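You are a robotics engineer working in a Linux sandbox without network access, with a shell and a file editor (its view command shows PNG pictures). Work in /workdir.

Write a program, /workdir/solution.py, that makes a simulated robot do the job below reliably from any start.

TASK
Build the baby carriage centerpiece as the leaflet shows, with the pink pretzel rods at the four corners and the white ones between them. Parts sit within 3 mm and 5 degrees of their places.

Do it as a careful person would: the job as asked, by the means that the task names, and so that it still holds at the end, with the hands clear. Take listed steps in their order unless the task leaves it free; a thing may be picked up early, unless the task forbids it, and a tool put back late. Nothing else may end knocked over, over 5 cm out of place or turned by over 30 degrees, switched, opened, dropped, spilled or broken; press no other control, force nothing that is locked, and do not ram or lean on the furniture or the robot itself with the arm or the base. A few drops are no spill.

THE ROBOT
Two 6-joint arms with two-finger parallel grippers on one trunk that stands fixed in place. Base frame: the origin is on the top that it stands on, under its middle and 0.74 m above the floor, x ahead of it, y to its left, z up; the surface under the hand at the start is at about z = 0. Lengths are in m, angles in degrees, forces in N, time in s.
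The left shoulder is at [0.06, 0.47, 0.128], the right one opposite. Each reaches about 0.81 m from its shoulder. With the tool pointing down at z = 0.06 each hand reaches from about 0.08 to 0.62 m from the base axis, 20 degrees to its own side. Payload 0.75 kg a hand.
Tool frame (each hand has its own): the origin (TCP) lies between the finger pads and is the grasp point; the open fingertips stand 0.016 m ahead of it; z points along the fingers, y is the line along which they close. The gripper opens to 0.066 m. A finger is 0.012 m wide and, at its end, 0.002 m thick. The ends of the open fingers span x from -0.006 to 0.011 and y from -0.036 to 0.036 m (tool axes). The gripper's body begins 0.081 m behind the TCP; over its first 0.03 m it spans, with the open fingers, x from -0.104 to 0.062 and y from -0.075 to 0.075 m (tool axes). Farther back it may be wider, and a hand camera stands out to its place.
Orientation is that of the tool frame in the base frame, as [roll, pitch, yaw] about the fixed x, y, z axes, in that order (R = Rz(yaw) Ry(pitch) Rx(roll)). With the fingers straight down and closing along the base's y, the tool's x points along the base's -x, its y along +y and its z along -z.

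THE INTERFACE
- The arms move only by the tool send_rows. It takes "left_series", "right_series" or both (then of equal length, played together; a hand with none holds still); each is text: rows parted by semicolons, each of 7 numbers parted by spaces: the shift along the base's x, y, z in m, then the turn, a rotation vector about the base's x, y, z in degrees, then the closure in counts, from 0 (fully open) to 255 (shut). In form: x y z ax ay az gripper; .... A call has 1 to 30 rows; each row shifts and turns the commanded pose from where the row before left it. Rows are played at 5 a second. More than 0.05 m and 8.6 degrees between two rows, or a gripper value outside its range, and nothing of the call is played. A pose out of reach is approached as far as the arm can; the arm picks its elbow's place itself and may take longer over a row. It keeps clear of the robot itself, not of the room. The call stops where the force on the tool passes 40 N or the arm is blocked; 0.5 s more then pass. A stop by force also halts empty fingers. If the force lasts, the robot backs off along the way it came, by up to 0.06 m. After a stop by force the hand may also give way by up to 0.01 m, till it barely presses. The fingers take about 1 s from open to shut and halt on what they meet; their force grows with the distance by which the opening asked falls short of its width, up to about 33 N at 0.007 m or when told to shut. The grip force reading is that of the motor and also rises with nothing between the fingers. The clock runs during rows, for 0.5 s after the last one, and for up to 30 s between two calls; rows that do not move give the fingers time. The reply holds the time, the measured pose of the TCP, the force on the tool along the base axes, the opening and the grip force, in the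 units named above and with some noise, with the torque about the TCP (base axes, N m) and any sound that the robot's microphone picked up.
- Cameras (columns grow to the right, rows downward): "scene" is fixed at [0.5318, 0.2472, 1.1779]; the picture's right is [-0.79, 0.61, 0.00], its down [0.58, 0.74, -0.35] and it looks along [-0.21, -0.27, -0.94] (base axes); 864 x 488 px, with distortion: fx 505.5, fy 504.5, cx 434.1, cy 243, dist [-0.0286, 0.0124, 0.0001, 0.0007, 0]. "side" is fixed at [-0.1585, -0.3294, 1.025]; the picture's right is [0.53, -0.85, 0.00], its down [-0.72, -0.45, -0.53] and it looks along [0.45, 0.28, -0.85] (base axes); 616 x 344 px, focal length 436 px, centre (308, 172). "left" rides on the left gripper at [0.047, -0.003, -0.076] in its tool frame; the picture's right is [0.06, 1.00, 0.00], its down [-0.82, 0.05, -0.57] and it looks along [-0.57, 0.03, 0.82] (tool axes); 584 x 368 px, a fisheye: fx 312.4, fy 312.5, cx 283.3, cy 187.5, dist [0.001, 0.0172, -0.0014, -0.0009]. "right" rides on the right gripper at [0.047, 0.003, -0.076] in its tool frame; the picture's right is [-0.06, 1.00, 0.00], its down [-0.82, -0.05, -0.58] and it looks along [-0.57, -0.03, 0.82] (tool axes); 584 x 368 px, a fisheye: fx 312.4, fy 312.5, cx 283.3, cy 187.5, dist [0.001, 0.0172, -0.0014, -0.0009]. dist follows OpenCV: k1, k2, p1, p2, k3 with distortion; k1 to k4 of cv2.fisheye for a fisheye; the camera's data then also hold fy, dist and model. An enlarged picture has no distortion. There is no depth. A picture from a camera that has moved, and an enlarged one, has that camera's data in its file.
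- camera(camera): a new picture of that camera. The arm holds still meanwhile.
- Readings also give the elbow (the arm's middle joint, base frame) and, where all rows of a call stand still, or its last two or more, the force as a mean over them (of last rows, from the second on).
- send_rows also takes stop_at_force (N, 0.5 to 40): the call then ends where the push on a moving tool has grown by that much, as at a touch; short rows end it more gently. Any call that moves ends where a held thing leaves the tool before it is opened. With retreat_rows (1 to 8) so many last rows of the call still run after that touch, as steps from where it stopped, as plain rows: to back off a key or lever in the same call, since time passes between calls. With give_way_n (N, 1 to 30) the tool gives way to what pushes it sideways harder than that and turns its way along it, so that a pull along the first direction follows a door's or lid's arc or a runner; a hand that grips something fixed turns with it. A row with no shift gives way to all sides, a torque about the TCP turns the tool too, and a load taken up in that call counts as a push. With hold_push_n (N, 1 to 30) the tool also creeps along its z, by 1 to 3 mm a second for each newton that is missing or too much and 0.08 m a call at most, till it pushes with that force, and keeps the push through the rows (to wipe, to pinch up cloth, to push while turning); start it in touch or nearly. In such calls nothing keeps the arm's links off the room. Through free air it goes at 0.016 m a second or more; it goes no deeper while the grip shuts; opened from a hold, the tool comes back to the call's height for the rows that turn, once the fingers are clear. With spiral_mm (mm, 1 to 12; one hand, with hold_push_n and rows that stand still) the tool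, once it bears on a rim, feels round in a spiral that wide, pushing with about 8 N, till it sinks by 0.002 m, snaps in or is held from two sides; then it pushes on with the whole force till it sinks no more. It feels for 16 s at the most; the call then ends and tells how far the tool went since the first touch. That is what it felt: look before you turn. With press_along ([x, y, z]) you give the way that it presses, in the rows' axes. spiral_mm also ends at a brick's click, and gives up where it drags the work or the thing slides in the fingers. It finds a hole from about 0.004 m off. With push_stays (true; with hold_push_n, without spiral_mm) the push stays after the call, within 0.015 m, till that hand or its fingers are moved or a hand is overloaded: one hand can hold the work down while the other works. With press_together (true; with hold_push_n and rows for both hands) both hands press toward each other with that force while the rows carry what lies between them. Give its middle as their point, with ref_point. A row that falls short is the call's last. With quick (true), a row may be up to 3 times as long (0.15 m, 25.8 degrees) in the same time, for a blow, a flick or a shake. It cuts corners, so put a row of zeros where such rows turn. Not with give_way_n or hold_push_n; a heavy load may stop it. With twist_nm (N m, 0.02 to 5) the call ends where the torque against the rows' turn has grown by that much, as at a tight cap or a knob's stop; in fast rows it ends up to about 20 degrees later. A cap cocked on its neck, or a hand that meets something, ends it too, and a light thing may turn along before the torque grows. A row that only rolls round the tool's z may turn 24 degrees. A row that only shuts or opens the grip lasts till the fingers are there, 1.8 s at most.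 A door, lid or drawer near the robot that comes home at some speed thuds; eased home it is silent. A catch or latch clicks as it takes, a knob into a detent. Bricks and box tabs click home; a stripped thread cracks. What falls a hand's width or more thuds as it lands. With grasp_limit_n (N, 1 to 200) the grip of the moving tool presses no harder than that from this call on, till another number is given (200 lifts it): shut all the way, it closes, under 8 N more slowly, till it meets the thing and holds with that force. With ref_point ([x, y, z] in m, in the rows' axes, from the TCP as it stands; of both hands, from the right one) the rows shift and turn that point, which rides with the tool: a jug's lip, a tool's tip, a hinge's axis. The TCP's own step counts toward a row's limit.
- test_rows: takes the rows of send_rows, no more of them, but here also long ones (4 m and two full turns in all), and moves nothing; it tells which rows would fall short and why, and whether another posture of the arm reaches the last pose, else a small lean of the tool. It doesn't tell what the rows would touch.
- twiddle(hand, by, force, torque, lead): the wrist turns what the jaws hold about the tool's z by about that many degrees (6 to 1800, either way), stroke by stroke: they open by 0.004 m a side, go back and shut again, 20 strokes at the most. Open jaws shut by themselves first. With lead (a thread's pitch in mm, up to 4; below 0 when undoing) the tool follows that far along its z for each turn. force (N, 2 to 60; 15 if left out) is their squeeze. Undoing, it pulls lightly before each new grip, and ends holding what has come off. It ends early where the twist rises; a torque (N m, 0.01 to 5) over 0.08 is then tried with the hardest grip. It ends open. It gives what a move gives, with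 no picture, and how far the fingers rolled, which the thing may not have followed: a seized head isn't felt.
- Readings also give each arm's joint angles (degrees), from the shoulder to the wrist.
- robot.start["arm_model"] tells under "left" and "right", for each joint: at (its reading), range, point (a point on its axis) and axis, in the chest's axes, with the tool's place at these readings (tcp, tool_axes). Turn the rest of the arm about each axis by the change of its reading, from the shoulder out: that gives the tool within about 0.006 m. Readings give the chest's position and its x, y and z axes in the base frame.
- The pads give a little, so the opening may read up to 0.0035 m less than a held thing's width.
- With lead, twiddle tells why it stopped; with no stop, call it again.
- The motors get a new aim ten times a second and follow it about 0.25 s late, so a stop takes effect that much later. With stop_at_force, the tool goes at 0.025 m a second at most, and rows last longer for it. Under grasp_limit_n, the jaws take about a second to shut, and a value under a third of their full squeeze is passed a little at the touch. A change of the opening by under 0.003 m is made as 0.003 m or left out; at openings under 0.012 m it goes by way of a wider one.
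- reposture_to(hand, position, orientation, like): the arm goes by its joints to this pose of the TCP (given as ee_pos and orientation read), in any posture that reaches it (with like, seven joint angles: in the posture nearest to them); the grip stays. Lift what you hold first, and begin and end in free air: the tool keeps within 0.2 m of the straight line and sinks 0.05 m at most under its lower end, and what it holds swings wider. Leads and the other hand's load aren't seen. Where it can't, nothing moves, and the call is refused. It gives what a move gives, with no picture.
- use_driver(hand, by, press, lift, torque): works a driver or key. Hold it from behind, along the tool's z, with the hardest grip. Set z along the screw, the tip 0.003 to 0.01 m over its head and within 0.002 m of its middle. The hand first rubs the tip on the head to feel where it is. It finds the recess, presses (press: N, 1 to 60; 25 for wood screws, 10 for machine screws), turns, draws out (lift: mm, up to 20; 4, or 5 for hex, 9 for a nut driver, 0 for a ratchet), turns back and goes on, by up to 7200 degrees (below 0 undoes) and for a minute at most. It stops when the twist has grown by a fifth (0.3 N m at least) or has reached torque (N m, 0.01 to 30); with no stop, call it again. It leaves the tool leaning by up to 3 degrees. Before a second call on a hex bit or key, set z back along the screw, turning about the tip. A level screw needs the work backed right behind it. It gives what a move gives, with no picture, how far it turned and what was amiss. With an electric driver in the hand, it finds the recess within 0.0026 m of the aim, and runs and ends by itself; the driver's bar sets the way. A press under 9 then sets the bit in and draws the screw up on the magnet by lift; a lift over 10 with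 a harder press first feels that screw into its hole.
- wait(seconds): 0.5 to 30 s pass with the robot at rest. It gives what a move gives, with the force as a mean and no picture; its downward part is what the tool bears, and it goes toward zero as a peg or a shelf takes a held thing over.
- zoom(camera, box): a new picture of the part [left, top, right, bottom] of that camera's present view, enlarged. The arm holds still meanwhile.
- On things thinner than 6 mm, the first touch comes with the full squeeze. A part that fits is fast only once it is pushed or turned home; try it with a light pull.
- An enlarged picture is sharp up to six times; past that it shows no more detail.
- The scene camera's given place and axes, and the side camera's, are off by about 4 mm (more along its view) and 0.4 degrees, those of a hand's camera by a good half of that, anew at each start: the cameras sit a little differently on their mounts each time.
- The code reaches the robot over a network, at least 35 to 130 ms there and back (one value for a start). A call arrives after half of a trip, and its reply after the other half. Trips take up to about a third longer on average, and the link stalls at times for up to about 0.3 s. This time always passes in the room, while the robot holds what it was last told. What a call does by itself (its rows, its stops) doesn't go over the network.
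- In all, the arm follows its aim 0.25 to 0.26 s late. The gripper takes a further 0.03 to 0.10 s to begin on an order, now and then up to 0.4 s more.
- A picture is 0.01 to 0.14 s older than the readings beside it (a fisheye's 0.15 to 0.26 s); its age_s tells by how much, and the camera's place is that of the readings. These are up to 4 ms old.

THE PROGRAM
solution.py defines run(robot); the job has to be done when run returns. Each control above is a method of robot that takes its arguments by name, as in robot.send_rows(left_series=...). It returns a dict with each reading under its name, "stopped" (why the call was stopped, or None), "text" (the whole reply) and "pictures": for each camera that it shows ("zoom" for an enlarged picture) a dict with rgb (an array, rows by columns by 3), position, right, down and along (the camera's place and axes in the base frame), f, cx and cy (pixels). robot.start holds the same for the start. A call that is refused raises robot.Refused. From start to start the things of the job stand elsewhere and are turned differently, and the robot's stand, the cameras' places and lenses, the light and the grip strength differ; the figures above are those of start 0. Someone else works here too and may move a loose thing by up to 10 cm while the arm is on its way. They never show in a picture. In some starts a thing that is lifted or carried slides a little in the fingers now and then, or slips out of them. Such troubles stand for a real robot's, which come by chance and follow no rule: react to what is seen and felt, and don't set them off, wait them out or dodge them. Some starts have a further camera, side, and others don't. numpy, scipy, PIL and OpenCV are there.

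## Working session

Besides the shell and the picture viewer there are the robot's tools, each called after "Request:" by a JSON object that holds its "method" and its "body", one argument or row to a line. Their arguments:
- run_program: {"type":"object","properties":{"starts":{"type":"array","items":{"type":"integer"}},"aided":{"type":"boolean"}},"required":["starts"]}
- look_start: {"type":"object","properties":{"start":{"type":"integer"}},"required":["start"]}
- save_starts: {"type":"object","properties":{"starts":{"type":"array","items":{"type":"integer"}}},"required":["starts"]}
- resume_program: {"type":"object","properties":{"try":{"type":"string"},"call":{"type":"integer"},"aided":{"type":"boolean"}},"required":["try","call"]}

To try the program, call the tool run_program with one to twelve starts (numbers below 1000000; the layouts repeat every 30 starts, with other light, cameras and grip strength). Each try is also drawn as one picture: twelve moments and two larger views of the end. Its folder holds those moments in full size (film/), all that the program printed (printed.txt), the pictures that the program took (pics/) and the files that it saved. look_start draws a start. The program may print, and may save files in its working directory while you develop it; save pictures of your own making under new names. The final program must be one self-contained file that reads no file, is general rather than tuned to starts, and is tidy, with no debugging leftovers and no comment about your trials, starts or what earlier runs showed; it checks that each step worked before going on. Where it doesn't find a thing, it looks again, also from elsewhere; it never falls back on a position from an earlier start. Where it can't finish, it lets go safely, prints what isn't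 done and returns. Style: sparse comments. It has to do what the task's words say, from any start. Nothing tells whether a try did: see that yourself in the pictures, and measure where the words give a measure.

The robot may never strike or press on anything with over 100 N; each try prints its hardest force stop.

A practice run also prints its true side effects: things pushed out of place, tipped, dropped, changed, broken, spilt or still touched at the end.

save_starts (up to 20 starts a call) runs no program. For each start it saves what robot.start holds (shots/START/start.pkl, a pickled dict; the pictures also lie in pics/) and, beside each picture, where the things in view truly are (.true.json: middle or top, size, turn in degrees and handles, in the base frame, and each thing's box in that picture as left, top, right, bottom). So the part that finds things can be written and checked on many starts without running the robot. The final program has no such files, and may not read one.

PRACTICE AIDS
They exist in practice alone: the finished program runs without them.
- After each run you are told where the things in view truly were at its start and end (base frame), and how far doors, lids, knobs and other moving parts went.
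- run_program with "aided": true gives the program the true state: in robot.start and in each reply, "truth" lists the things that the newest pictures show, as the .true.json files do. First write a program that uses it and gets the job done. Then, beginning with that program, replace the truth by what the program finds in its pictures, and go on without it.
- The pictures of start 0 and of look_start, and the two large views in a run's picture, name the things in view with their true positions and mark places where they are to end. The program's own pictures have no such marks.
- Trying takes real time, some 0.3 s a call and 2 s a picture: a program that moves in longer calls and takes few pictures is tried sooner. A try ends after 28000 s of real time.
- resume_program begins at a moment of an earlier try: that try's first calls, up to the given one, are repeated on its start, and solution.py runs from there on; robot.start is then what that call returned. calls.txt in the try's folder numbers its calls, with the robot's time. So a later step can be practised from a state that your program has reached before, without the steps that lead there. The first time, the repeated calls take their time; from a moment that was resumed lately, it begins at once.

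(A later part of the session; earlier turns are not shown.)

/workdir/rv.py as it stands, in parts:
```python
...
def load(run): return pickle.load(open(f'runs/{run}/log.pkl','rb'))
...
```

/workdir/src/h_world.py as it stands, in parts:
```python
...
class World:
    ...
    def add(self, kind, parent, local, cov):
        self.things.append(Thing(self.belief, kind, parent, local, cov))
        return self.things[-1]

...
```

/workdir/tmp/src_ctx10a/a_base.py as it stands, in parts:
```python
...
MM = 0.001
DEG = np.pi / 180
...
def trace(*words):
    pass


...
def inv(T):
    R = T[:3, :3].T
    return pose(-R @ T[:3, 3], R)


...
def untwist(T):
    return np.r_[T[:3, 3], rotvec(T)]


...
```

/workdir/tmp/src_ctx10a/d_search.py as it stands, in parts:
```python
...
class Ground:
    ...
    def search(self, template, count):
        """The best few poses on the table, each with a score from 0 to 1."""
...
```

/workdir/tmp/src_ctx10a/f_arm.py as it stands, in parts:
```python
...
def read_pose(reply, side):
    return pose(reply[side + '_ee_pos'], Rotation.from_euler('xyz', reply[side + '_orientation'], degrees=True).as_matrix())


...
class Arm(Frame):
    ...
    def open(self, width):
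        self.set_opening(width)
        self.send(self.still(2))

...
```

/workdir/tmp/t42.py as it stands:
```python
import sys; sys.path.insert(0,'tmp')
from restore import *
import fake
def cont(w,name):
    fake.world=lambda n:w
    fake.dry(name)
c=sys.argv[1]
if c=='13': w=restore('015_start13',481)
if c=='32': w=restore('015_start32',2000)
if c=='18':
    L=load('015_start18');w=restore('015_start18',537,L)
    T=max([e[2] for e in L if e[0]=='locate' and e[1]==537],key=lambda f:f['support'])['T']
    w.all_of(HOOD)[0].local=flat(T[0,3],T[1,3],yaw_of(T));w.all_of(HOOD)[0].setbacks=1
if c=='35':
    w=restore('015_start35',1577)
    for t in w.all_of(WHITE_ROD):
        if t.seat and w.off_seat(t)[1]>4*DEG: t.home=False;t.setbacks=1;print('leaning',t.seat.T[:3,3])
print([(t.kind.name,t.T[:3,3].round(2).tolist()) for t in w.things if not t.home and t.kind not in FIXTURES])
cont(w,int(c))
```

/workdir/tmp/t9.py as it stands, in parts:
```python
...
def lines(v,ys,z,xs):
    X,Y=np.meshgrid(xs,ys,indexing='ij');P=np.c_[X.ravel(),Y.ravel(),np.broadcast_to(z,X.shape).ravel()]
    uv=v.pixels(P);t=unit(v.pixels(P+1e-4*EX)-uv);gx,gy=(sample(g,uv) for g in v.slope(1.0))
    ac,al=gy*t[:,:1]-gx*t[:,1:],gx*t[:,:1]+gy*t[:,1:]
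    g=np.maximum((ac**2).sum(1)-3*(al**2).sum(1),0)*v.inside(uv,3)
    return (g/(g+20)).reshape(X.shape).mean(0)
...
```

```bash
cd /workdir && grep -v " fit " runs/020_start66/trace.txt | sed -n 22,60p | cut -c1-200; rm -f tmp/a.png; ./py rv.py 020_start66 109 110 112 113 116 117 123 124 127 129 130 s=380 c=4
```

```text
55 87s lifted 2.8
55 87s vantage right [ 0.13 -0.23  0.18] hidden 0.0 score 0.82
61 106s watch [0.81 0.86] [0.88 0.73] [72.44  2.71] 0.44 [-0.33 -0.01 -0.11]
65 108s watch [0.81 0.88 0.75] [0.89 0.71 0.92] [63.63  1.1 ] 0.22 [-0.08  0.2  -0.16]
69 112s watch [0.8  0.87] [0.87 0.77] [58.22  0.8 ] 0.21 [ 0.13 -0.03  0.11]
72 114s rethink long panel 2 0.82 0.71 [ 0.23 -2.35  2.66 -2.12  0.05  0.07]
72 114s watch [0.82 0.86] [0.85 0.81] [48.91  0.78] 0.27 [0.58 0.16 0.1 ]
72 114s peck 0 -6.09
75 119s rethink long panel 2 0.86 0.52 [-0.05  1.31  2.1   1.58 -0.19 -0.04]
75 119s watch [0.83 0.86] [0.92 0.78] [0.25 0.76] 0.28 [ 0.24 -0.18 -0.2 ]
79 124s inspect long panel True [ 0.3  -0.32  0.42 -0.03 -0.06 -0.15] 0.59 0.16 doubt 0.33
79 124s plan long panel left 0.36 [  0. -39.  45.] tilt 15.0
83 132s close in long panel 0.86 [ -2.64  -1.33 -46.23   0.14   0.97  -0.24]
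85 134s close in long panel 0.88 [ -0.83  -0.84 -23.88   0.18  -0.1   -0.05]
91 144s gripped long panel 2.8 [-0.31 -0.16  0.97 -0.09  0.05  0.19]
92 146s lifted 2.8
92 146s vantage right [ 0.11 -0.18  0.15] hidden 0.0 score 0.31
97 158s watch [0.81 0.86] [0.86 0.76] [70.43  0.45] 0.37 [ 1.11  0.46 -0.01]
100 160s watch [0.79 0.82] [0.77 0.76] [62.52  0.76] 0.27 [ 0.    0.12 -0.09]
103 162s watch [0.78 0.81] [0.79 0.79] [58.29  0.9 ] 0.23 [-0.02 -0.06 -0.02]
106 165s rethink long panel 2 0.75 0.61 [ 0.89 -0.01  1.16 -0.08 -0.95 -0.24]
106 165s watch [0.78 0.84] [0.84 0.8 ] [51.08  1.06] 0.26 [ 0.03  2.16 -0.01]
106 165s peck 0 -3.92
109 170s rethink chassis 2 0.34 0.49 [-0.53 -4.61  0.24  0.26 -0.11 -0.53]
109 170s rethink long panel 2 0.21 0.44 [ 0.69  0.37 11.39 -2.08 -1.83 -0.19]
109 170s rethink long panel 2 0.21 0.84 [ 2.38 -2.05  7.88 -4.76 -6.38 -0.62]
109 170s JUMPED
110 170s rethink long panel 1 0.35 0.53 [ 0.75 -1.01 -0.95  0.68 -2.05 -3.26]
110 170s JUMPED
111 170s rethink long panel 1 0.55 0.84 [-3.84 -0.62  6.41  0.35  6.1   0.67]
111 170s JUMPED
111 170s vantage right [-0.21  0.06  0.15] hidden 0.0 score 1.09
114 186s rethink long panel 1 0.16 0.87 [ 3.51 -0.19 -8.89  1.41 -5.84  2.76]
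114 186s JUMPED
114 186s watch [0.   0.   0.66 0.51 0.81] [0. 0. 1. 1. 1. 1.] [49.56  4.68] 0.47 [-1.49  8.02  1.15]
117 191s rethink chassis 2 0.34 0.69 [-0.1  -4.73  0.2   1.3  -0.28  0.12]
117 191s JUMPED
117 191s rethink long panel 2 0.34 0.35 [ 1.09  0.87  6.13  0.6  -3.43 -0.29]
117 191s rethink long panel 2 0.34 0.63 [ 3.   -1.11  4.4  -1.5  -7.01 -0.4 ]
```

View /workdir/tmp/a.png

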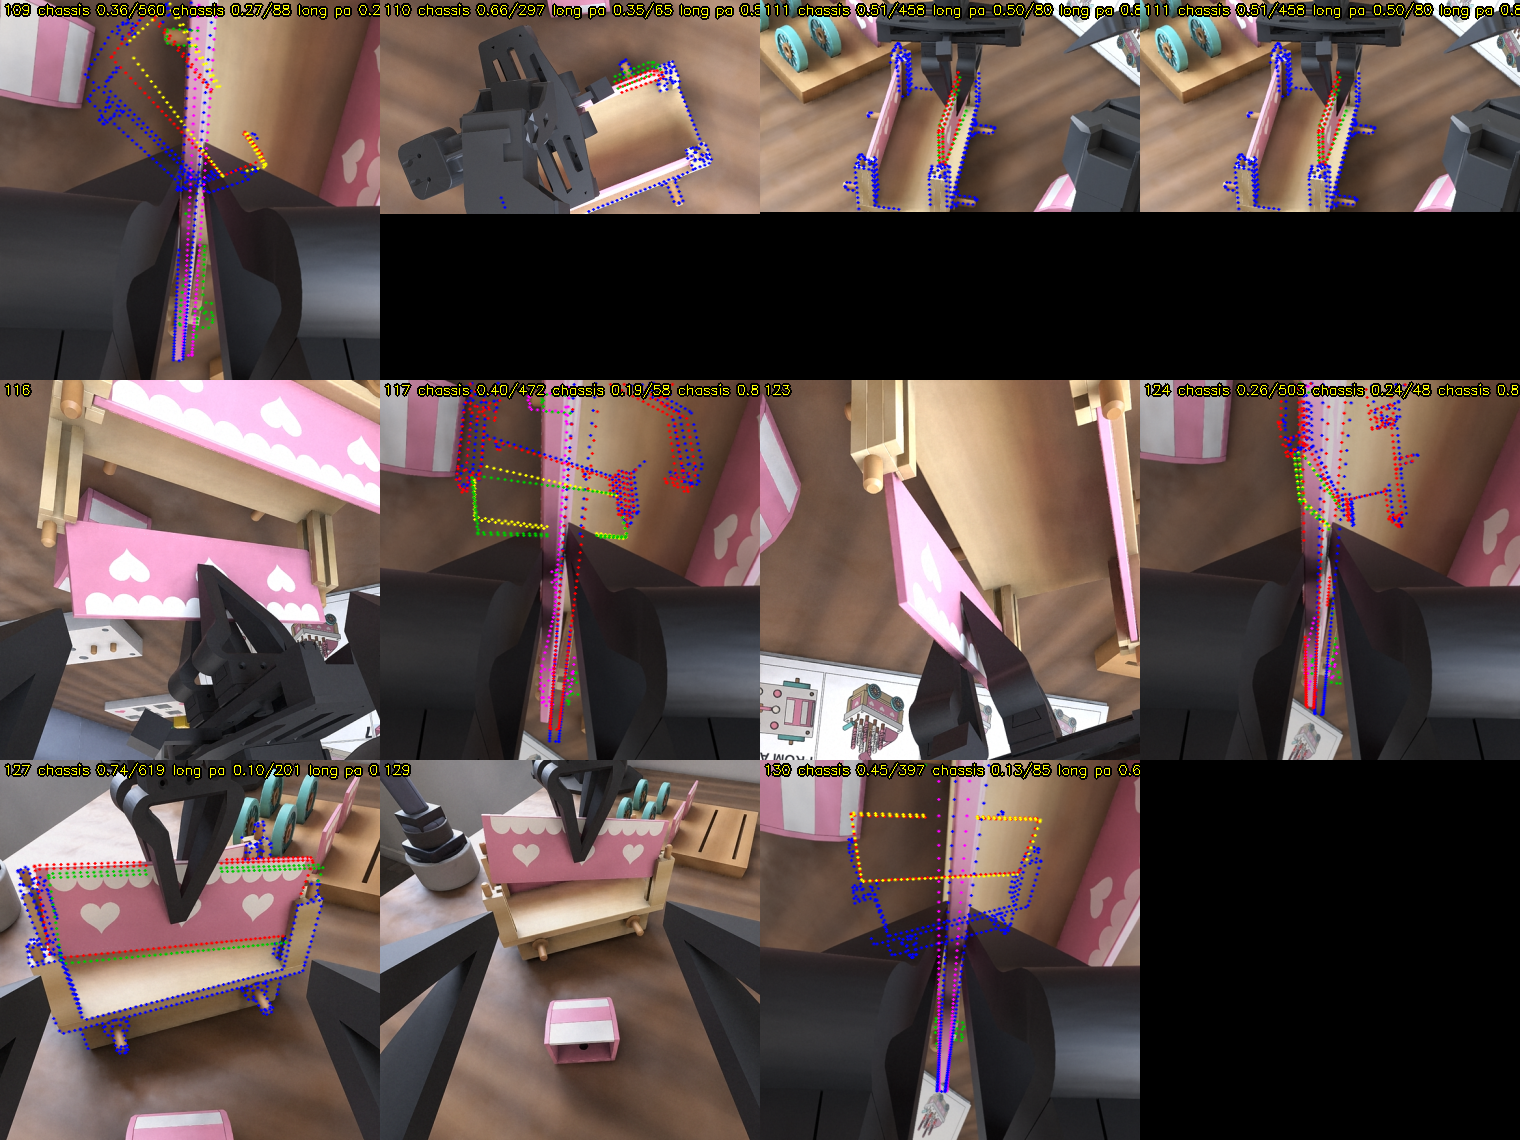

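```bash
cd /workdir && cat > tmp/t58.py <<'E'
import glob,re,sys,collections
D=collections.defaultdict(list)
for f in sorted(glob.glob('runs/0[12][0-9]_*/trace.txt')):
    if int(f[5:8])<15: continue
    kind=None;lines=[l for l in open(f) if ' fit ' not in l]
    for i,l in enumerate(lines):
        m=re.search(r' plan ([a-z ]+?) (left|right)',l) or re.search(r' touch up ([a-z ]+?) [\di]',l)
        if m: kind=m.group(1)
        m=re.search(r' peck (\d+) (\S+)',l)
        if m:
            d=float(m.group(2));nxt=[x for x in lines[i+1:i+30] if ' watch ' in x][:1]
            out=float(re.findall(r'\[([^\]]*)\]',nxt[0])[2].split()[0]) if nxt else -99
            D[kind].append((d,out,f[5:16],l.split()[0]))
for k,v in D.items():
    print(k,len(v))
    print('   in :',' '.join(f'{d:.1f}'+(f'({o:.0f}!{r}:{n})' if o>3 else '') for d,o,r,n in sorted(v) if d<-3 and (d>-5.5 or o>3)), '| deeper:',sum(d<=-5.5 for d,*_ in v))
    print('   out:',' '.join(f'{d:.1f}' for d,o,r,n in sorted(v) if d>=-3))
E
./py tmp/t58.py
```

```text
long panel 67
   in : -5.4 -5.2 -5.0 -4.9 -4.6 -4.5 -3.9(50!020_start66:106) -3.6 | deeper: 34
   out: -3.0 -3.0 -2.8 -2.6 -1.6 -1.2 -0.5 0.0 0.0 0.1 0.1 0.1 0.1 0.1 0.1 0.2 0.2 0.4 0.4 0.4 0.4 0.4 0.4 0.4 1.5
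end panel 41
   in : -5.5 -4.6 -4.1 | deeper: 36
   out: -2.9 -2.5
deck 20
   in :  | deeper: 20
   out: 
wheel 235
   in : -5.5 -5.4 -5.3 -5.2 -5.1 -5.1 -5.0 -5.0 -5.0 -5.0 -4.9 -4.6 -4.6 -4.5 -4.4 -4.3 -4.1 -4.0 -3.9 -3.8 -3.7 -3.5 -3.4 -3.2 -3.1 -3.1 -3.0 | deeper: 59
   out: -2.8 -2.8 -2.5 -2.4 -2.4 -2.4 -2.3 -2.3 -2.2 -2.2 -2.1 -2.0 -2.0 -1.9 -1.9 -1.9 -1.9 -1.8 -1.8 -1.8 -1.7 -1.7 -1.6 -1.6 -1.6 -1.6 -1.6 -1.6 -1.6 -1.6 -1.6 -1.6 -1.5 -1.5 -1.5 -1.5 -1.4 -1.4 -1.4 -1.4 -1.4 -1.4 -1.3 -1.3 -1.3 -1.2 -1.2 -1.2 -1.2 -1.2 -1.1 -1.1 -1.1 -1.1 -1.1 -1.1 -1.1 -1.1 -1.1 -1.0 -1.0 -1.0 -1.0 -1.0 -1.0 -1.0 -0.9 -0.9 -0.9 -0.9 -0.9 -0.9 -0.9 -0.9 -0.9 -0.8 -0.8 -0.7 -0.7 -0.7 -0.7 -0.6 -0.6 -0.6 -0.6 -0.6 -0.5 -0.5 -0.5 -0.5 -0.5 -0.5 -0.5 -0.4 -0.4 -0.4 -0.4 -0.3 -0.3 -0.3 -0.3 -0.3 -0.3 -0.2 -0.2 -0.1 -0.1 -0.1 -0.1 -0.1 -0.0 -0.0 0.1 0.1 0.1 0.2 0.2 0.2 0.2 0.3 0.3 0.3 0.3 0.3 0.4 0.4 0.5 0.5 1.8 2.2 2.3 17.9 18.0 18.1 18.3 23.7 24.6 26.3 27.3 27.4 27.5 28.4 28.4 29.8 30.0 30.1 30.2 30.4 30.8
hood 23
   in : -4.3 | deeper: 16
   out: -2.2 -1.9 -1.8 -0.9 -0.7 -0.7
handle 16
   in : -5.5 -4.0 -3.9 | deeper: 11
   out: -0.4 -0.4
white rod 72
   in : -8.6(5!016_start13:923) -5.4 -5.1 -4.9 -4.8 -4.8 -4.2 -4.1 -3.6 | deeper: 56
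   out: -2.4 -0.5 -0.3 0.2 0.2 0.2 0.3 1.6
pink rod 79
   in : -5.5(4!015_start32:697) -5.3 -5.3 -5.2 -5.0 -4.7 -4.4 -4.4 -4.2 -4.2 -4.0 -4.0 -4.0 -3.9 | deeper: 48
   out: -2.8 -2.4 -1.6 -1.6 -1.2 -0.6 -0.6 -0.2 -0.1 -0.1 -0.0 0.1 0.2 0.3 0.4 1.1 1.3
sign 76
   in : -5.3 -5.2 | deeper: 14
   out: -1.4 -0.9 -0.9 -0.9 -0.8 -0.8 -0.8 -0.8 -0.8 -0.8 -0.7 -0.7 -0.7 -0.7 -0.6 -0.6 -0.6 -0.5 -0.5 -0.5 -0.5 -0.4 -0.4 -0.4 -0.4 -0.4 -0.3 -0.3 -0.3 -0.3 -0.3 -0.3 -0.3 -0.2 -0.2 -0.2 -0.2 -0.1 -0.1 -0.1 -0.1 0.1 0.1 0.2 0.2 0.3 0.3 0.4 0.4 0.5 0.5 0.5 0.6 1.0 1.1 1.1 1.3 1.3 1.5 1.7
```

```bash
cd /workdir && for d in runs/020_*; do echo $d; grep -E "inspect sign|touch up sign" $d/trace.txt | cut -c1-140; tail -3 $d/printed.txt | cut -c1-200; done; ls runs/020_start61 | head -20
```

```text
runs/020_start61
995 1663s inspect sign True [-0.38 -0.06 -0.31  0.21  2.65 -0.14] 3.57 2.66 doubt 0.23
997 1663s inspect sign True [-0.48 -0.08 -0.26  0.21  2.68 -0.12] 3.52 2.69 doubt 0.21
997 1663s touch up sign 0.05 -0.26 0.49
1019 1692s inspect sign True [-0.39  0.07 -0.28  1.63  2.79  0.01] 4.42 3.23 doubt 0.21
1022 1697s inspect sign True [-0.26  0.32 -0.47  1.67  2.77 -0.14] 4.41 3.23 doubt 0.18
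1022 1697s touch up sign 0.05 -0.47 0.41
1045 1726s inspect sign True [ 0.45 -0.39 -0.58  0.1   0.03 -0.01] 0.74 0.11 doubt 0.3
1060 1735s inspect sign True [ 0.42 -0.29 -0.3   0.12 -0.   -0.21] 0.62 0.24 doubt 0.2
The carriage is built.
real 2334s cpu 210s calls 1079
runs/020_start64
1183 1986s inspect sign True [ 0.26 -0.11 -0.13 -0.01 -2.84 -0.01] 3.95 2.84 doubt 0.21
1186 1992s inspect sign True [ 0.42 -0.2  -0.32  0.02 -2.89 -0.09] 3.88 2.89 doubt 0.19
1186 1992s touch up sign 0.01 -0.32 0.46
1208 2022s inspect sign True [ 0.23  0.13 -0.25  0.16 -2.83  0.1 ] 3.98 2.84 doubt 0.3
1211 2028s inspect sign True [ 0.24  0.47 -0.23  0.34 -2.81  0.48] 3.92 2.87 doubt 0.3
1211 2028s touch up sign 0.01 -0.23 0.53
1234 2056s inspect sign True [-0.69 -0.02 -0.2  -1.    2.74  0.17] 3.69 2.92 doubt 0.28
1237 2062s inspect sign True [-0.35  0.45 -0.28 -0.72  2.71  0.3 ] 3.98 2.83 doubt 0.28
1289 2123s inspect sign True [-0.17  0.01 -0.2  -0.23  0.06  0.23] 0.36 0.33 doubt 0.18
1300 2131s inspect sign True [-0.27  0.27 -0.28 -0.08  0.1   0.05] 0.42 0.14 doubt 0.17
The carriage is built.
real 3023s cpu 278s calls 1325
runs/020_start66
1447 2395s inspect sign True [ 0.45 -0.33  0.14  0.78  2.68  0.06] 4.66 2.79 doubt 0.4
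1451 2403s inspect sign True [-0.6  -0.36 -0.63  0.93  2.77 -0.14] 3.91 2.92 doubt 0.22
1451 2403s touch up sign 0.03 -0.63 0.7
1472 2437s inspect sign True [ 0.54 -0.43 -0.59  0.17 -2.83 -0.06] 3.72 2.84 doubt 0.48
1476 2448s inspect sign True [ 0.68 -0.57 -0.64 -0.15 -2.97  0.15] 3.73 2.97 doubt 0.31
1476 2448s touch up sign 0.01 -0.64 0.89
1500 2497s inspect sign True [-0.1   0.2  -0.09  0.33  0.42  0.03] 0.6 0.53 doubt 0.29
1512 2505s inspect sign True [ 0.22  0.97 -0.2   0.64  0.39 -0.17] 0.8 0.77 doubt 0.22
The carriage is built.
real 3614s cpu 339s calls 1537
runs/020_start67
Stopped: there is no free way for the right arm.
Not in place: pink rod (2), sign (1).
real 3829s cpu 693s calls 1181
runs/020_start68
1070 1907s inspect sign True [ 0.48  0.05 -0.52  0.08 -0.28 -0.33] 0.09 0.44 doubt 0.37
1088 1940s inspect sign True [ 0.05 -0.41  0.44  0.03 -0.32 -0.28] 0.76 0.42 doubt 0.5
1140 2001s inspect sign True [ 0.14 -0.32 -0.88 -0.09  0.2  -0.13] 0.47 0.25 doubt 0.46
The carriage is built.
real 2779s cpu 249s calls 1163
runs/020_start69
1151 1911s inspect sign True [ 0.19 -0.7  -0.63 -0.05  0.01 -0.18] 0.66 0.19 doubt 0.19
1164 1921s inspect sign True [ 0.26 -1.18 -0.93 -0.04  0.1  -0.48] 1.19 0.49 doubt 0.23
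The carriage is built.
real 2636s cpu 242s calls 1187
runs/020_start74
1006 1656s inspect sign True [ 0.2   0.07 -0.61  0.04  0.28 -0.01] 0.62 0.28 doubt 0.24
1020 1671s inspect sign True [ 0.37  0.64 -0.71 -0.14  0.32  0.52] 1.2 0.62 doubt 0.22
1071 1733s inspect sign True [ 0.42  0.34 -0.04  0.03  0.04  0.09] 0.57 0.11 doubt 0.42
The carriage is built.
real 2479s cpu 256s calls 1096
runs/020_start79
1044 1813s inspect sign True [ 0.41  0.28 -0.19 -0.17 -2.85  0.09] 3.85 2.86 doubt 0.24
1047 1818s inspect sign True [ 0.32  0.55 -0.3  -0.02 -2.8   0.04] 3.87 2.8 doubt 0.18
1047 1818s touch up sign 0.05 -0.3 0.63
1070 1852s inspect sign True [ 0.27  0.45 -0.45  2.14  0.    0.24] 2.74 2.15 doubt 0.24
1073 1856s inspect sign True [ 0.09  0.62 -0.4   2.15  0.01  0.13] 2.58 2.16 doubt 0.17
1073 1856s touch up sign 0.05 -0.4 0.62
1093 1881s inspect sign True [ 0.63  0.11 -0.39 -0.21 -0.16  0.11] 0.58 0.29 doubt 0.21
1104 1889s inspect sign True [ 0.63  0.57 -0.61  0.26 -0.02  0.88] 0.63 0.92 doubt 0.21
The carriage is built.
real 2601s cpu 264s calls 1127
calls.txt
film
film.png
log.pkl
pics
printed.txt
solution.py
trace.txt
```

```bash
cd /workdir && cat > tmp/t59.py <<'E'
from rv import *
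import re
for d in sorted(glob.glob('runs/020_*')):
    run=d[5:];L=load(run)
    lines=[l for l in open(d+'/trace.txt') if ' fit ' not in l]
    last=None;done=set()
    for l in lines:
        if ' watch ' in l: last=l
        if 'inspect sign' in l and last and last not in done:
            done.add(last);n=int(last.split()[0]);side=None
            calls=[e for e in L if e[0]=='call' and n-3<=e[1]<=n+3 and e[2]=='send_rows']
            side='left' if 'left_series' in calls[0][3] else 'right'
            Ts=[(e[1],read_pose(e[4],side),e[4][side+'_gripper_width']) for e in calls]
            b=[x for x in Ts if x[0]<=n][-1];a=[x for x in Ts if x[0]>n]
            print(run[4:],n,re.findall(r'\[([^\]]*)\]',last)[2:], '| open moves',untwist(inv(b[1])@a[0][1])/np.r_[[MM]*3,[DEG]*3],'ncalls',len(a),'| ->',re.findall(r'\[([^\]]*)\]',l)[0].split()[3:5], 'tilt',round(np.arccos(-b[1][2,2])/DEG))
E
./py tmp/t59.py
```

```text
Traceback (most recent call last):
  File "/workdir/tmp/t59.py", line 14, in <module>
    b=[x for x in Ts if x[0]<=n][-1];a=[x for x in Ts if x[0]>n]
      ~~~~~~~~~~~~~~~~~~~~~~~~~~^^^^
IndexError: list index out of range
```

```bash
cd /workdir && sed -i 's/n-3<=e\[1\]<=n+3/n-9<=e[1]<=n+3/; s/side=.left. if .left_series. in calls\[0\]\[3\]/side="left" if "left_series" in [c for c in calls if c[1]>n][0][3]/' tmp/t59.py && ./py tmp/t59.py | cut -c1-220
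```

```text
start61 990 ['0.79 1.25', '0.86 0.01 0.37'] | open moves [0.3  0.25 0.14 0.04 0.09 0.15] ncalls 3 | -> ['0.21', '2.65'] tilt 61
start61 1015 ['-0.05  0.3 ', ' 0.47 -0.27  0.05'] | open moves [ 0.02  0.5  -0.2  -0.05 -0.    0.09] ncalls 2 | -> ['1.63', '2.79'] tilt 30
start61 1041 ['-0.72  0.44', '-0.25  0.21 -0.04'] | open moves [-1.06  0.1  -0.62  0.05 -0.5   0.06] ncalls 2 | -> ['0.1', '0.03'] tilt 31
start64 1179 ['-0.19  0.09', '-0.26 -0.1   0.27'] | open moves [ 0.26  0.14 -0.02  0.03 -0.09  0.08] ncalls 2 | -> ['-0.01', '-2.84'] tilt 48
start64 1204 ['0.03 0.73', '-0.12  0.23 -0.21'] | open moves [-0.14  0.07  0.06  0.    0.    0.  ] ncalls 2 | -> ['0.16', '-2.83'] tilt 15
start64 1230 ['-0.04  1.07', '-0.46  0.08 -0.12'] | open moves [-0.02  0.01  0.1   0.    0.    0.  ] ncalls 2 | -> ['-1.', '2.74'] tilt 14
start64 1284 ['-0.13  0.78', ' 0.31 -0.26  0.13'] | open moves [ 0.2   0.11 -0.09  0.03  0.01  0.07] ncalls 3 | -> ['-0.23', '0.06'] tilt 47
start66 1443 ['-0.03  0.84', '-0.23  0.43  0.3 '] | open moves [-0.51 -0.37 -0.08  0.09 -0.28  0.19] ncalls 2 | -> ['0.78', '2.68'] tilt 35
start66 1468 ['-0.48  1.42', ' 0.09 -0.24 -0.09'] | open moves [ 0.14  0.05 -0.28  0.    0.    0.  ] ncalls 2 | -> ['0.17', '-2.83'] tilt 13
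start66 1496 ['-0.03  0.45', '-0.09  0.08  0.01'] | open moves [-0.15  0.1  -0.37 -0.1   0.   -0.  ] ncalls 2 | -> ['0.33', '0.42'] tilt 12
start68 1062 ['0.86 0.64', '-0.16 -0.13 -0.27'] | open moves [ 0.17 -0.04 -0.02  0.    0.    0.  ] ncalls 2 | -> ['0.08', '-0.28'] tilt 45
start68 1129 ['0.3  0.19', '-0.01 -0.05 -0.99'] | open moves [-1.26 -0.79 -0.02  0.25 -0.39  0.06] ncalls 2 | -> ['-0.09', '0.2'] tilt 44
start69 1146 ['0.15 0.37', '-0.01 -0.12 -0.08'] | open moves [ 0.05 -0.12  0.12 -0.02 -0.1   0.09] ncalls 2 | -> ['-0.05', '0.01'] tilt 63
start74 1002 ['-0.21  0.77', '-0.29 -0.09  0.13'] | open moves [0.01 0.14 0.04 0.   0.   0.  ] ncalls 2 | -> ['0.04', '0.28'] tilt 65
start74 1058 ['0.6  0.37', '-0.15 -0.08 -0.04'] | open moves [ 0.65  0.94  0.12 -0.37  0.09  0.08] ncalls 2 | -> ['0.03', '0.04'] tilt 42
start79 1040 ['-0.43  0.33', '-0.04  0.44 -0.15'] | open moves [-0.4   0.17  0.13 -0.02 -0.28  0.24] ncalls 2 | -> ['-0.17', '-2.85'] tilt 48
start79 1066 ['0.78 0.79', '-0.05  0.28  0.06'] | open moves [-0.3   0.08 -0.29  0.    0.    0.  ] ncalls 2 | -> ['2.14', '0.'] tilt 28
start79 1089 ['-0.42  0.77', '-0.04 -0.31 -0.07'] | open moves [-0.09  0.15 -0.28 -0.1   0.    0.  ] ncalls 2 | -> ['-0.21', '-0.16'] tilt 28
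```

```bash
cd /workdir && for s in 64 66 68 61; do echo == $s; grep -E " (shove|plan|touch up|TROUBLE|detour) " runs/020_start$s/trace.txt | awk '/plan wheel/{f=1} f' | grep -vE "plan (white|pink) rod (left|right) 0\.|sign" | cut -c1-190; done
```

```text
== 64
291 445s plan wheel left 0.64 [-56. -56.  30.] tilt 45.0
329 503s plan wheel left 0.98 [ 56. -56.  30.] tilt 35.0
368 572s shove [ 0.28 -0.  ] 81.0 right deck [12 12] [0.68 1.  ]
400 648s plan wheel left 0.98 [56. 56. 30.] tilt 45.0
437 726s plan wheel left 1.07 [-56.  56.  30.] tilt 35.0
475 803s shove [ 0.2 -0. ] -135.0 left deck [0.   0.31 0.61 0.64 0.75 1.96 0.64 1.13 2.03 3.19 0.62] [0.16 0.05 0.   0.   0.28 0.64 0.   0.06 0.93 1.82 0.3 ]
512 881s touch up wheel 0.98 3.75 1.01
536 924s shove [ 0.24 -0.  ] 45.0 left deck [12] [0.83]
574 995s touch up wheel 0.89 2.43 0.74
597 1032s plan hood right 0.0 [-68.   0.  26.] tilt 0.0
640 1097s shove [ 0.2 -0. ] -135.0 left deck [0.32 0.2  0.64 0.65 0.96 0.21 0.96 1.57 3.14 0.4 ] [0.01 0.   0.   0.31 0.64 0.   0.07 0.97 1.86 0.3 ]
674 1179s plan handle right 0.87 [89.  0.  5.] tilt 15.0
711 1234s shove [ 0.22 -0.03] -153.0 right deck [0.   0.   0.26 0.64 0.   0.06 0.84 1.84 0.3 ] [0.   0.   0.07 0.12 0.   0.05 0.23 0.84 0.3 ]
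745 1309s touch up wheel 2.75 3.21 2.35
772 1351s touch up wheel 2.67 3.47 2.86
801 1389s plan wheel left 2.53 [-56. -56.  30.] tilt 44.81
== 66
343 564s plan wheel left 0.64 [-56. -56.  30.] tilt 45.0
383 620s plan wheel left 0.98 [ 56. -56.  30.] tilt 35.0
420 676s shove [ 0.28 -0.  ] 81.0 right deck [12 12] [0.68 1.1 ]
451 760s plan wheel left 1.07 [56. 56. 30.] tilt 45.0
490 826s plan wheel left 1.18 [-56.  56.  30.] tilt 35.0
524 893s shove [ 0.22 -0.03] -135.0 right deck [2.61 0.   0.59 0.64 0.74 1.96 0.61 1.13 2.   3.19 0.6 ] [0.11 0.85 0.   0.   0.   0.17 0.   0.05 0.58 1.24 0.25]
564 1000s touch up wheel 2.53 0.3 2.94
587 1041s touch up wheel 2.79 4.44 0.25
617 1098s shove [ 0.24 -0.  ] 45.0 right deck [12] [0.97]
657 1171s touch up wheel 5.52 1.58 2.8
678 1205s plan hood right 0.0 [-68.   0.  26.] tilt 0.0
717 1260s shove [ 0.22 -0.03] -135.0 right deck [0.   0.22 0.64 0.65 0.99 0.22 0.97 1.58 3.13 0.42] [0.85 0.   0.   0.   0.1  0.   0.05 0.55 1.13 0.17]
756 1353s shove [ 0.24 -0.  ] 45.0 right deck [12] [0.62]
797 1435s plan wheel right 0.65 [ 56. -56.  30.] tilt 45.0
834 1488s plan handle right 2.79 [89.  0.  5.] tilt 40.0
886 1557s shove [ 0.22 -0.03] -135.0 right deck [0.25 0.64 0.66 1.03 0.24 0.98 1.61 3.15 0.43] [0.   0.   0.   0.15 0.   0.05 0.57 1.21 0.23]
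921 1644s touch up wheel 0.71 2.63 2.61
1203 2110s plan pink rod right 1.23 [-18. -34.   6.] tilt 30.0
== 68
276 438s plan wheel left 0.64 [56. 56. 30.] tilt 45.0
309 496s plan wheel left 0.98 [-56.  56.  30.] tilt 35.0
341 552s shove [ 0.28 -0.  ] -99.0 right deck [12 12] [0.68 1.06]
373 636s plan wheel left 1.03 [-56. -56.  30.] tilt 45.0
413 710s plan wheel left 1.14 [ 56. -56.  30.] tilt 35.0
455 790s shove [ 0.2 -0. ] 45.0 right deck [0.01 0.29 0.46 0.64 0.71 1.96 0.47 1.09 1.84 3.17 0.53] [0.25 0.46 0.   0.   0.26 0.64 0.   0.06 0.92 1.81 0.3 ]
500 900s touch up wheel 0.63 4.64 0.85
522 944s shove [ 0.24 -0.  ] -135.0 left deck [12] [0.62]
558 1009s plan hood right 0.01 [-68.   0.  26.] tilt 0.0
596 1068s shove [ 0.2 -0. ] 45.0 left hood [0.   0.2  0.64 0.65 0.97 0.21 0.96 1.57 3.13 0.4 ] [0.49 0.   0.   0.31 0.64 0.   0.07 0.98 1.85 0.3 ]
628 1145s plan handle right 3.36 [89.  0.  5.] tilt 44.24
667 1207s shove [ 0.22 -0.03] 27.0 right deck [0.   0.   0.46 0.64 0.   0.09 0.87 2.02 0.3 ] [0.   0.   0.06 0.1  0.   0.05 0.22 0.84 0.3 ]
700 1288s touch up wheel 0.89 2.04 1.94
970 1755s plan pink rod right 1.47 [-18. -34.   6.] tilt 30.0
1107 1940s touch up wheel 6.06 2.5 1.0
== 61
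300 473s plan wheel left 0.7 [-56. -56.  30.] tilt 45.0
348 553s plan wheel left 1.39 [ 56. -56.  30.] tilt 45.0
391 626s shove [ 0.32 -0.  ] 45.0 right deck [12 12] [1.32 3.55]
424 699s plan wheel left 1.42 [-56.  56.  30.] tilt 45.0
461 773s plan wheel left 3.34 [56. 56. 30.] tilt 35.0
512 846s shove [ 0.22 -0.03] 9.0 left deck [0.35 0.05 0.64 0.79 1.96 1.96 0.64 1.74 3.09 3.28 0.78] [0.   0.   0.   0.   0.62 0.64 0.   0.27 0.35 0.91 0.78]
545 934s plan hood right 0.0 [-68.   0.  26.] tilt 0.0
584 993s plan handle right 2.76 [89.  0.  5.] tilt 40.0
909 1515s plan pink rod right 1.26 [58. 34.  6.] tilt 30.0
```

```bash
cd /workdir && sed -n '/^def wheel_kind/,/^def hood_kind/p' src/c_parts.py; sed -n '/^def chassis_kind/,/^def /p' src/c_parts.py | head -30; cat > tmp/t60.py <<'E'
import glob,re,sys
for f in sorted(glob.glob('runs/0[12][0-9]_*/trace.txt')):
    if int(f[5:8])<int(sys.argv[1]): continue
    lines=[l for l in open(f) if ' fit ' not in l];prev=None
    for i,l in enumerate(lines):
        m=re.search(r' shove \[([^\]]*)\] (\S+) (\w+) ([a-z ]+)',l)
        if not m: continue
        cur=[float(x) for x in m.group(1).split()]+[float(m.group(2))];ws=[]
        for x in lines[i+1:]:
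            if re.search(r' (plan|touch up|shove) ',x): break
            k=re.search(r'inspect wheel \w+ \[([^\]]*)\] (\S+) (\S+)',x)
            if k: ws.append(f'{float(k.group(2)):.1f}/{float(k.group(3)):.1f}')
        if ws: print(f[5:16],l.split()[0],prev,'->',cur,m.group(3),m.group(4),' '.join(ws))
        prev=cur
E
./py tmp/t60.py 16
```

```text
def wheel_kind():
    s = Shape().tube(mm(0, -5, 0), mm(0, 5, 0), 0.0275, TEAL, rings=(0.5, 0.5))
    for b in SIDES:
        s.tube(mm(0, b * 5, 0), mm(0, b * 5.96, 0), 0.0275, TEAL, rings=(0, 1), r_end=0.02655)
        s.tube(mm(0, b * 5, 0), mm(0, b * 5.98, 0), 0.0215, COATING, rings=(0, 1))
        s.tube(mm(0, b * 5, 0), mm(0, b * 6, 0), 0.0099, DOWEL, rings=(0, 1))
        s.hole(mm(0, b * 6, 0), EY, 0.0055, 0.7)
    spins = [np.eye(4)] + around(EY, 30)
    grasps = [g for S in spins for g in pinches((0, 0, 0), S[:3, 0], -S[:3, 2], 55, leanings(35, 45, 55), best=42, depth=7)]
    spare = [g for S in spins for g in pinches((0, 0, 0), S[:3, 0], -S[:3, 2], 55, leanings(58, 75), cost=1, best=58, depth=2)]
    return Kind('wheel', s, [(-27.5, 27.5, -6, 6, -15, 15), (-15, 15, -6, 6, -27.5, 27.5), (-23, 23, -6, 6, -23, 23)],
                grasps, spins[1:] + [turn(EZ, np.pi) @ S for S in spins], [shift(z=0.006) @ UPRIGHT], EY, spare=spare)


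def hood_kind():
def chassis_kind():
    s = Shape().box(mm(-95, 95), mm(-48, 48), mm(37, 45), WOOD).box(mm(-82, 82), mm(-40, 40), mm(0, 37), WOOD)
    boxes, grasps = [(-95, 95, -48, 48, 37, 45), (-82, 82, -40, 40, 0, 37)], []
    post = mm((77, 30), (83.5, 30), (83.5, 35), (88.5, 35), (88.5, 30), (95, 30), (95, 48), (77, 48), (77, 41.5),
              (82, 41.5), (82, 36.5), (77, 36.5))
    for a, b in QUADRANTS:
        for x0, x1, y0, y1 in mm((77, 95, 41.5, 48), (82, 95, 36.5, 41.5), (77, 95, 35, 36.5), (77, 83.5, 30, 35),
                                 (88.5, 95, 30, 35)):
            s.box((a * x0, a * x1), (b * y0, b * y1), mm(45, 100), WOOD, weight=0)
        for u, v in zip(post * (a, b), np.roll(post * (a, b), -1, 0)):
            s.lines += [(np.r_[u, 0.1], np.r_[v, 0.1], 1), (np.r_[u, 0.045], np.r_[u, 0.1], 1)]
        peg(s, (a * 89, b * 42, 100), (a * 89, b * 42, 112), 3.5, 1.3)
        s.tube(mm(a * 56, b * 40, 30), mm(a * 56, b * 50, 30), 0.009, DOWEL)
        peg(s, (a * 56, b * 50, 30), (a * 56, b * 72, 30), 4, 1.1)
        boxes += [(a * 77, a * 95, b * 30, b * 48, 45, 100), (a * 85.5, a * 92.5, b * 38.5, b * 45.5, 100, 112),
                  (a * 52, a * 60, b * 40, b * 72, 26, 34)]
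        for closing in (EX, EY):
            grasps += pinches((a * 86, b * 39, 91), closing, -EZ, 18, leanings(0, 20, 40), depth=14)
    return Kind('chassis', s, boxes, grasps, around(EZ, 180))


ROD_HOLES = [(x, y) for x in (-18, 20, 58) for y in (-34, 0, 34) if (x, y) != (20, 0)]


def deck_kind():
016_start13 371 [0.31, 0.03, -117.0] -> [0.27, 0.02, 45.0] left deck  1.8/0.9 0.7/0.2
016_start13 483 [0.27, 0.02, 45.0] -> [0.24, -0.0, 63.0] right deck  0.7/0.5 1.2/0.5 2.1/0.3
016_start13 639 [0.24, -0.0, 63.0] -> [0.18, -0.03, -135.0] right deck  2.5/0.8 1.6/1.8 0.8/1.3 2.2/0.6 1.7/1.2
016_start16 371 [0.31, 0.02, -117.0] -> [0.26, 0.03, 45.0] left deck  0.3/0.5 2.1/0.6
016_start16 479 [0.26, 0.03, 45.0] -> [0.18, -0.03, -135.0] left deck  0.5/0.8 6.2/0.4 6.4/0.4 3.0/0.4 3.2/0.6 1.6/0.2
016_start16 584 [0.18, -0.03, -135.0] -> [0.26, 0.03, 45.0] left deck  4.7/0.6 4.6/0.5 0.7/0.8 11.8/0.3 11.8/0.6 3.0/0.9 2.8/0.2
016_start18 464 [0.32, -0.0, 63.0] -> [0.26, -0.03, -135.0] right deck  1.7/1.0 5.9/0.9 5.6/1.0
016_start18 671 [0.26, -0.03, -135.0] -> [0.2, -0.0, 27.0] right deck  5.1/0.9 5.1/0.4 0.7/1.3 0.9/0.8 2.9/1.5 2.7/0.8
016_start18 763 [0.2, -0.0, 27.0] -> [0.2, -0.0, -99.0] right deck  0.7/0.5 1.2/1.4 2.4/0.7 2.3/1.4 1.8/0.7
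016_start18 872 [0.2, -0.0, -99.0] -> [0.22, -0.03, 27.0] left deck  1.4/1.0 0.8/1.0 2.2/0.4 3.0/1.2 1.8/1.1
016_start3/ 416 [0.32, -0.0, 63.0] -> [0.3, -0.03, -117.0] right deck  0.4/0.9 2.6/0.6 2.1/0.3
016_start3/ 534 [0.3, -0.03, -117.0] -> [0.18, -0.04, 45.0] right deck  0.2/0.9 3.8/0.9 5.0/1.0 0.2/0.3 5.4/1.0 5.6/0.2
016_start3/ 578 [0.18, -0.04, 45.0] -> [0.24, -0.0, -135.0] right deck  3.9/1.0 4.3/0.8 3.6/0.9 4.7/0.9 3.2/1.1 2.6/0.3 5.0/1.0 4.6/0.1
016_start3/ 797 [0.24, -0.0, -135.0] -> [0.2, -0.01, 27.0] left hood  0.4/2.2 1.7/1.1 0.9/0.5 3.9/0.2 3.3/0.3
016_start3/ 907 [0.2, -0.01, 27.0] -> [0.22, -0.04, 45.0] right deck  1.6/1.3 1.3/0.7 2.2/0.4 2.7/0.3 3.1/0.4
016_start32 441 None -> [0.26, -0.03, 45.0] right deck  1.5/0.5 0.4/0.2
016_start32 574 [0.26, -0.03, 45.0] -> [0.22, -0.03, -153.0] right deck  2.0/1.6 1.2/0.7 1.0/0.6 0.1/0.3
016_start35 935 [0.4, -0.02, 9.0] -> [0.18, 0.1, -135.0] left deck  3.7/1.0 4.0/0.9 1.5/0.9
020_start61 391 [0.32, -0.0, -117.0] -> [0.32, -0.0, 45.0] right deck  1.1/1.4 0.7/1.2
020_start61 512 [0.32, -0.0, 45.0] -> [0.22, -0.03, 9.0] left deck  0.9/0.9 0.7/1.4 2.6/1.1 1.0/1.4 1.0/1.3
020_start64 368 [0.28, -0.0, -117.0] -> [0.28, -0.0, 81.0] right deck  1.2/0.7 0.7/1.1
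020_start64 475 [0.28, -0.0, 81.0] -> [0.2, -0.0, -135.0] left deck  0.4/0.5 0.4/1.0 4.7/0.7 3.9/0.3 2.9/0.8 2.6/0.5
020_start64 536 [0.2, -0.0, -135.0] -> [0.24, -0.0, 45.0] left deck  1.7/0.7 1.6/0.6 0.6/0.3 2.5/0.3 2.5/0.4
020_start64 640 [0.24, -0.0, 45.0] -> [0.2, -0.0, -135.0] left deck  0.9/0.5 0.6/0.4 2.3/0.6 2.0/0.2 0.6/1.2
020_start64 711 [0.2, -0.0, -135.0] -> [0.22, -0.03, -153.0] right deck  0.8/0.8 2.4/1.3 4.1/0.8 1.2/0.8 2.1/1.0
020_start66 420 [0.28, -0.0, -117.0] -> [0.28, -0.0, 81.0] right deck  1.9/0.2 1.1/0.6
020_start66 524 [0.28, -0.0, 81.0] -> [0.22, -0.03, -135.0] right deck  1.0/0.1 5.8/0.6 3.2/0.8 4.3/1.3 4.5/1.4 3.1/0.9 3.2/0.8
020_start66 617 [0.22, -0.03, -135.0] -> [0.24, -0.0, 45.0] right deck  1.4/0.8 2.8/0.1 3.1/0.1 1.2/1.3 2.1/0.3
020_start66 717 [0.24, -0.0, 45.0] -> [0.22, -0.03, -135.0] right deck  1.4/0.8 2.4/0.3 2.4/0.2 2.2/0.3 2.8/0.5 2.8/0.2
020_start66 756 [0.22, -0.03, -135.0] -> [0.24, -0.0, 45.0] right deck  2.0/0.7 2.5/0.3 2.0/0.9 3.2/0.8 3.0/0.8
020_start66 886 [0.24, -0.0, 45.0] -> [0.22, -0.03, -135.0] right deck  1.9/1.2 2.6/0.7 3.7/0.4 3.7/0.5 1.7/0.6
020_start67 358 [0.32, -0.0, -117.0] -> [0.32, -0.0, 45.0] right deck  2.1/1.1 2.5/0.8 3.4/0.4
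020_start67 646 [0.32, -0.0, 45.0] -> [0.22, -0.03, 9.0] left deck  4.1/0.7 2.6/1.0 1.9/0.6 4.9/1.2 4.0/0.5 0.9/1.9
020_start68 341 [0.28, -0.0, 63.0] -> [0.28, -0.0, -99.0] right deck  1.4/0.6 1.1/0.9
020_start68 455 [0.28, -0.0, -99.0] -> [0.2, -0.0, 45.0] right deck  0.9/0.6 3.0/1.9 0.7/0.6 5.5/0.8 4.7/0.7 2.9/0.5 2.7/0.8
020_start68 522 [0.2, -0.0, 45.0] -> [0.24, -0.0, -135.0] left deck  1.5/1.1 1.6/0.0 0.2/0.4 1.7/0.5
020_start68 596 [0.24, -0.0, -135.0] -> [0.2, -0.0, 45.0] left hood  1.1/0.7 1.1/0.5 1.8/0.9 2.1/1.3
020_start68 667 [0.2, -0.0, 45.0] -> [0.22, -0.03, 27.0] right deck  2.5/0.9 3.0/0.8 0.6/1.0 1.1/0.8 2.1/1.1
020_start69 443 [0.28, -0.0, -117.0] -> [0.28, -0.0, 81.0] right deck  1.9/1.4 0.9/1.6
020_start69 556 [0.28, -0.0, 81.0] -> [0.22, -0.03, -153.0] right deck  1.3/1.8 1.1/1.2 4.1/1.2 3.8/0.8 3.1/1.2 2.3/2.0
020_start69 687 [0.22, -0.03, -153.0] -> [0.22, -0.03, -171.0] right deck  0.7/0.7 1.1/0.9 0.9/1.1 0.8/0.9
020_start74 346 [0.28, -0.0, -117.0] -> [0.28, -0.0, 81.0] right deck  0.9/0.2 0.2/0.2
020_start74 462 [0.28, -0.0, 81.0] -> [0.26, -0.03, -153.0] right deck  1.2/0.6 0.5/1.0 3.1/2.2 1.6/1.6 2.0/1.4
020_start79 348 [0.29, 0.04, 63.0] -> [0.29, 0.04, -135.0] left deck  0.8/0.6 0.4/0.3
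020_start79 469 [0.29, 0.04, -135.0] -> [0.21, -0.03, 45.0] right deck  1.2/0.6 0.7/0.5 1.0/0.7 0.8/0.6
020_start79 552 [0.21, -0.03, 45.0] -> [0.22, -0.03, 27.0] right deck  2.4/0.8 3.2/0.6 0.4/0.7 1.5/0.3 2.0/0.9
```

```bash
cd /workdir && grep -n "STAGES" src/*.py tmp/fake.py tmp/t42.py restore.py tmp/devhead.py tmp/x_job.py | cut -c1-170; sed -n '/^def deck_kind/,/^def panel_kind/p' src/c_parts.py; cat tmp/fake.py
```

```text
src/c_parts.py:260:STAGES = [
src/i_job.py:621:        stages = [[(kind, self.free(seats)) for kind, seats in stage if self.free(seats)] for stage in STAGES]
restore.py:11:    for stage in STAGES:
def deck_kind():
    s = Shape().box(mm(-100, 100), mm(-52, 52), mm(0, 26), WHITE)
    for a, b in QUADRANTS:
        s.hole(mm(a * 89, b * 42, 26), EZ, 0.004)
    for b in SIDES:
        s.hole(mm(89, b * 20, 26), EZ, 0.00375)
    for x, y in ROD_HOLES:
        s.hole(mm(x, y, 26), EZ, 0.0065)
    for x in (-80, -52):
        peg(s, (x, 0, 26), (x, 0, 37.5), 4, 1.2)
    slotted_block(s, 20, 26, 52)
    grasps = (pinches((20, 0, 43), EX, -EZ, 22, leanings(0, 15, 30, 45), depth=12)
              + pinches((20, 0, 43), EY, -EZ, 18, leanings(0, 15, 30, 45), cost=0.6, depth=12))
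    return Kind('deck', s, [(-100, 100, -52, 52, 0, 26), (9, 31, -9, 9, 26, 52), (-84, -48, -4, 4, 26, 38)], grasps,
                tips=[(a * 89, b * 42, 0) for a, b in QUADRANTS])


def panel_kind(name, half):
"""kinematic dry run of the whole job"""
from dev import *
import dev, time
from t_search import truth
class Fake:
    class Refused(Exception): pass
    def __init__(s,n): s.start=pickle.load(open(f'shots/{n}/start.pkl','rb'))
def follow(s,path,free=True): s.q=np.array(path[-1])-s.offset; s.width=s.width if s.closure==255 else OPEN*(1-s.closure/255)
Arm.follow=follow; Arm.resync=lambda s:setattr(s,'astray',False)
def op(s,w): s.set_opening(w); s.width=min(w,OPEN)
Arm.open=op
def world(n):
    Builder.build.__globals__['trace']=lambda *a:0
    w=Builder(Fake(n));tr=truth(n)
    for k,T in tr.items():
        if k is HANDLE: T=T@pose(-apply(k.rests[0],k.middle)*(1,1,0))@k.rests[0]
        if k is HANDLE and n==13: T=flat(.211,-.434,97*DEG,.019)@turn(EY,93*DEG)@pose(-HANDLE.middle)
        t=w.add(k,None,T,ON_TABLE);t.rest=k.rests[0]
        for p,S in STOCK.get(k,()): w.add(p,t,S,ON_TABLE)
    v=w.lenses['scene'];v.name='scene';w.survey_kitchen(v)
    for t in np.random.default_rng(n).permutation(w.all_of(WHITE_ROD))[:4]: t.kind=PINK_ROD
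    for a in w.arms.values(): a.q=PARKED.copy()
    return w
def dry(n,verbose=False):
    w=world(n);t0=time.time();o=[]
    if len(w.things)<24: print(n,'incomplete',[t.kind.name for t in w.things if not t.parent]);return
    def tr(what,*a):
        if what=='shove': o.append(f'<{a[2][0]} {a[3][:4]} {a[0][0]:.2f},{a[0][1]:.2f},{a[1]:.0f}>')
        if what=='plan': o.append(f'{a[0][0]}{a[1][0]}{a[2]:.1f}')
        if what=='detour': o.append(f'[detour {a[0][:4]} {a[1]:.1f} {a[2]:.1f}]')
        if what=='TROUBLE':
            o.append('!'+a[0][-34:])
            if sum(x[0]=='!' for x in o)>2: raise KeyboardInterrupt
        if verbose and what in('vantage',): o.append(f'(h{a[3]:.1f})')
    Builder.build.__globals__['trace']=tr
    ci=w.close_in
    def close_in(arm,thing,grasp):
        def shut(l): arm.width=grasp.width;arm.closure=255;return arm.width
        arm.shut=shut;ci(arm,thing,grasp)
    w.close_in=close_in;w.picture=lambda *a:1;w.rethink=lambda *a,**k:False;w.see=lambda *a,**k:1.0;w.doubt=lambda *a:0;w.in_sight=lambda *a:np.zeros((9,3))
    w.survey,w.calibrate_mount=lambda:0,lambda a:0
    try: w.build(); o.append('parked' if w.park_both() else 'NOPARK')
    except (Failed,KeyboardInterrupt) as e: o.append('FAILED')
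    print(n,f'{time.time()-t0:.0f}s',*o,flush=True);return w
if __name__=='__main__':
    for n in map(int,sys.argv[1:]): dry(n)
```

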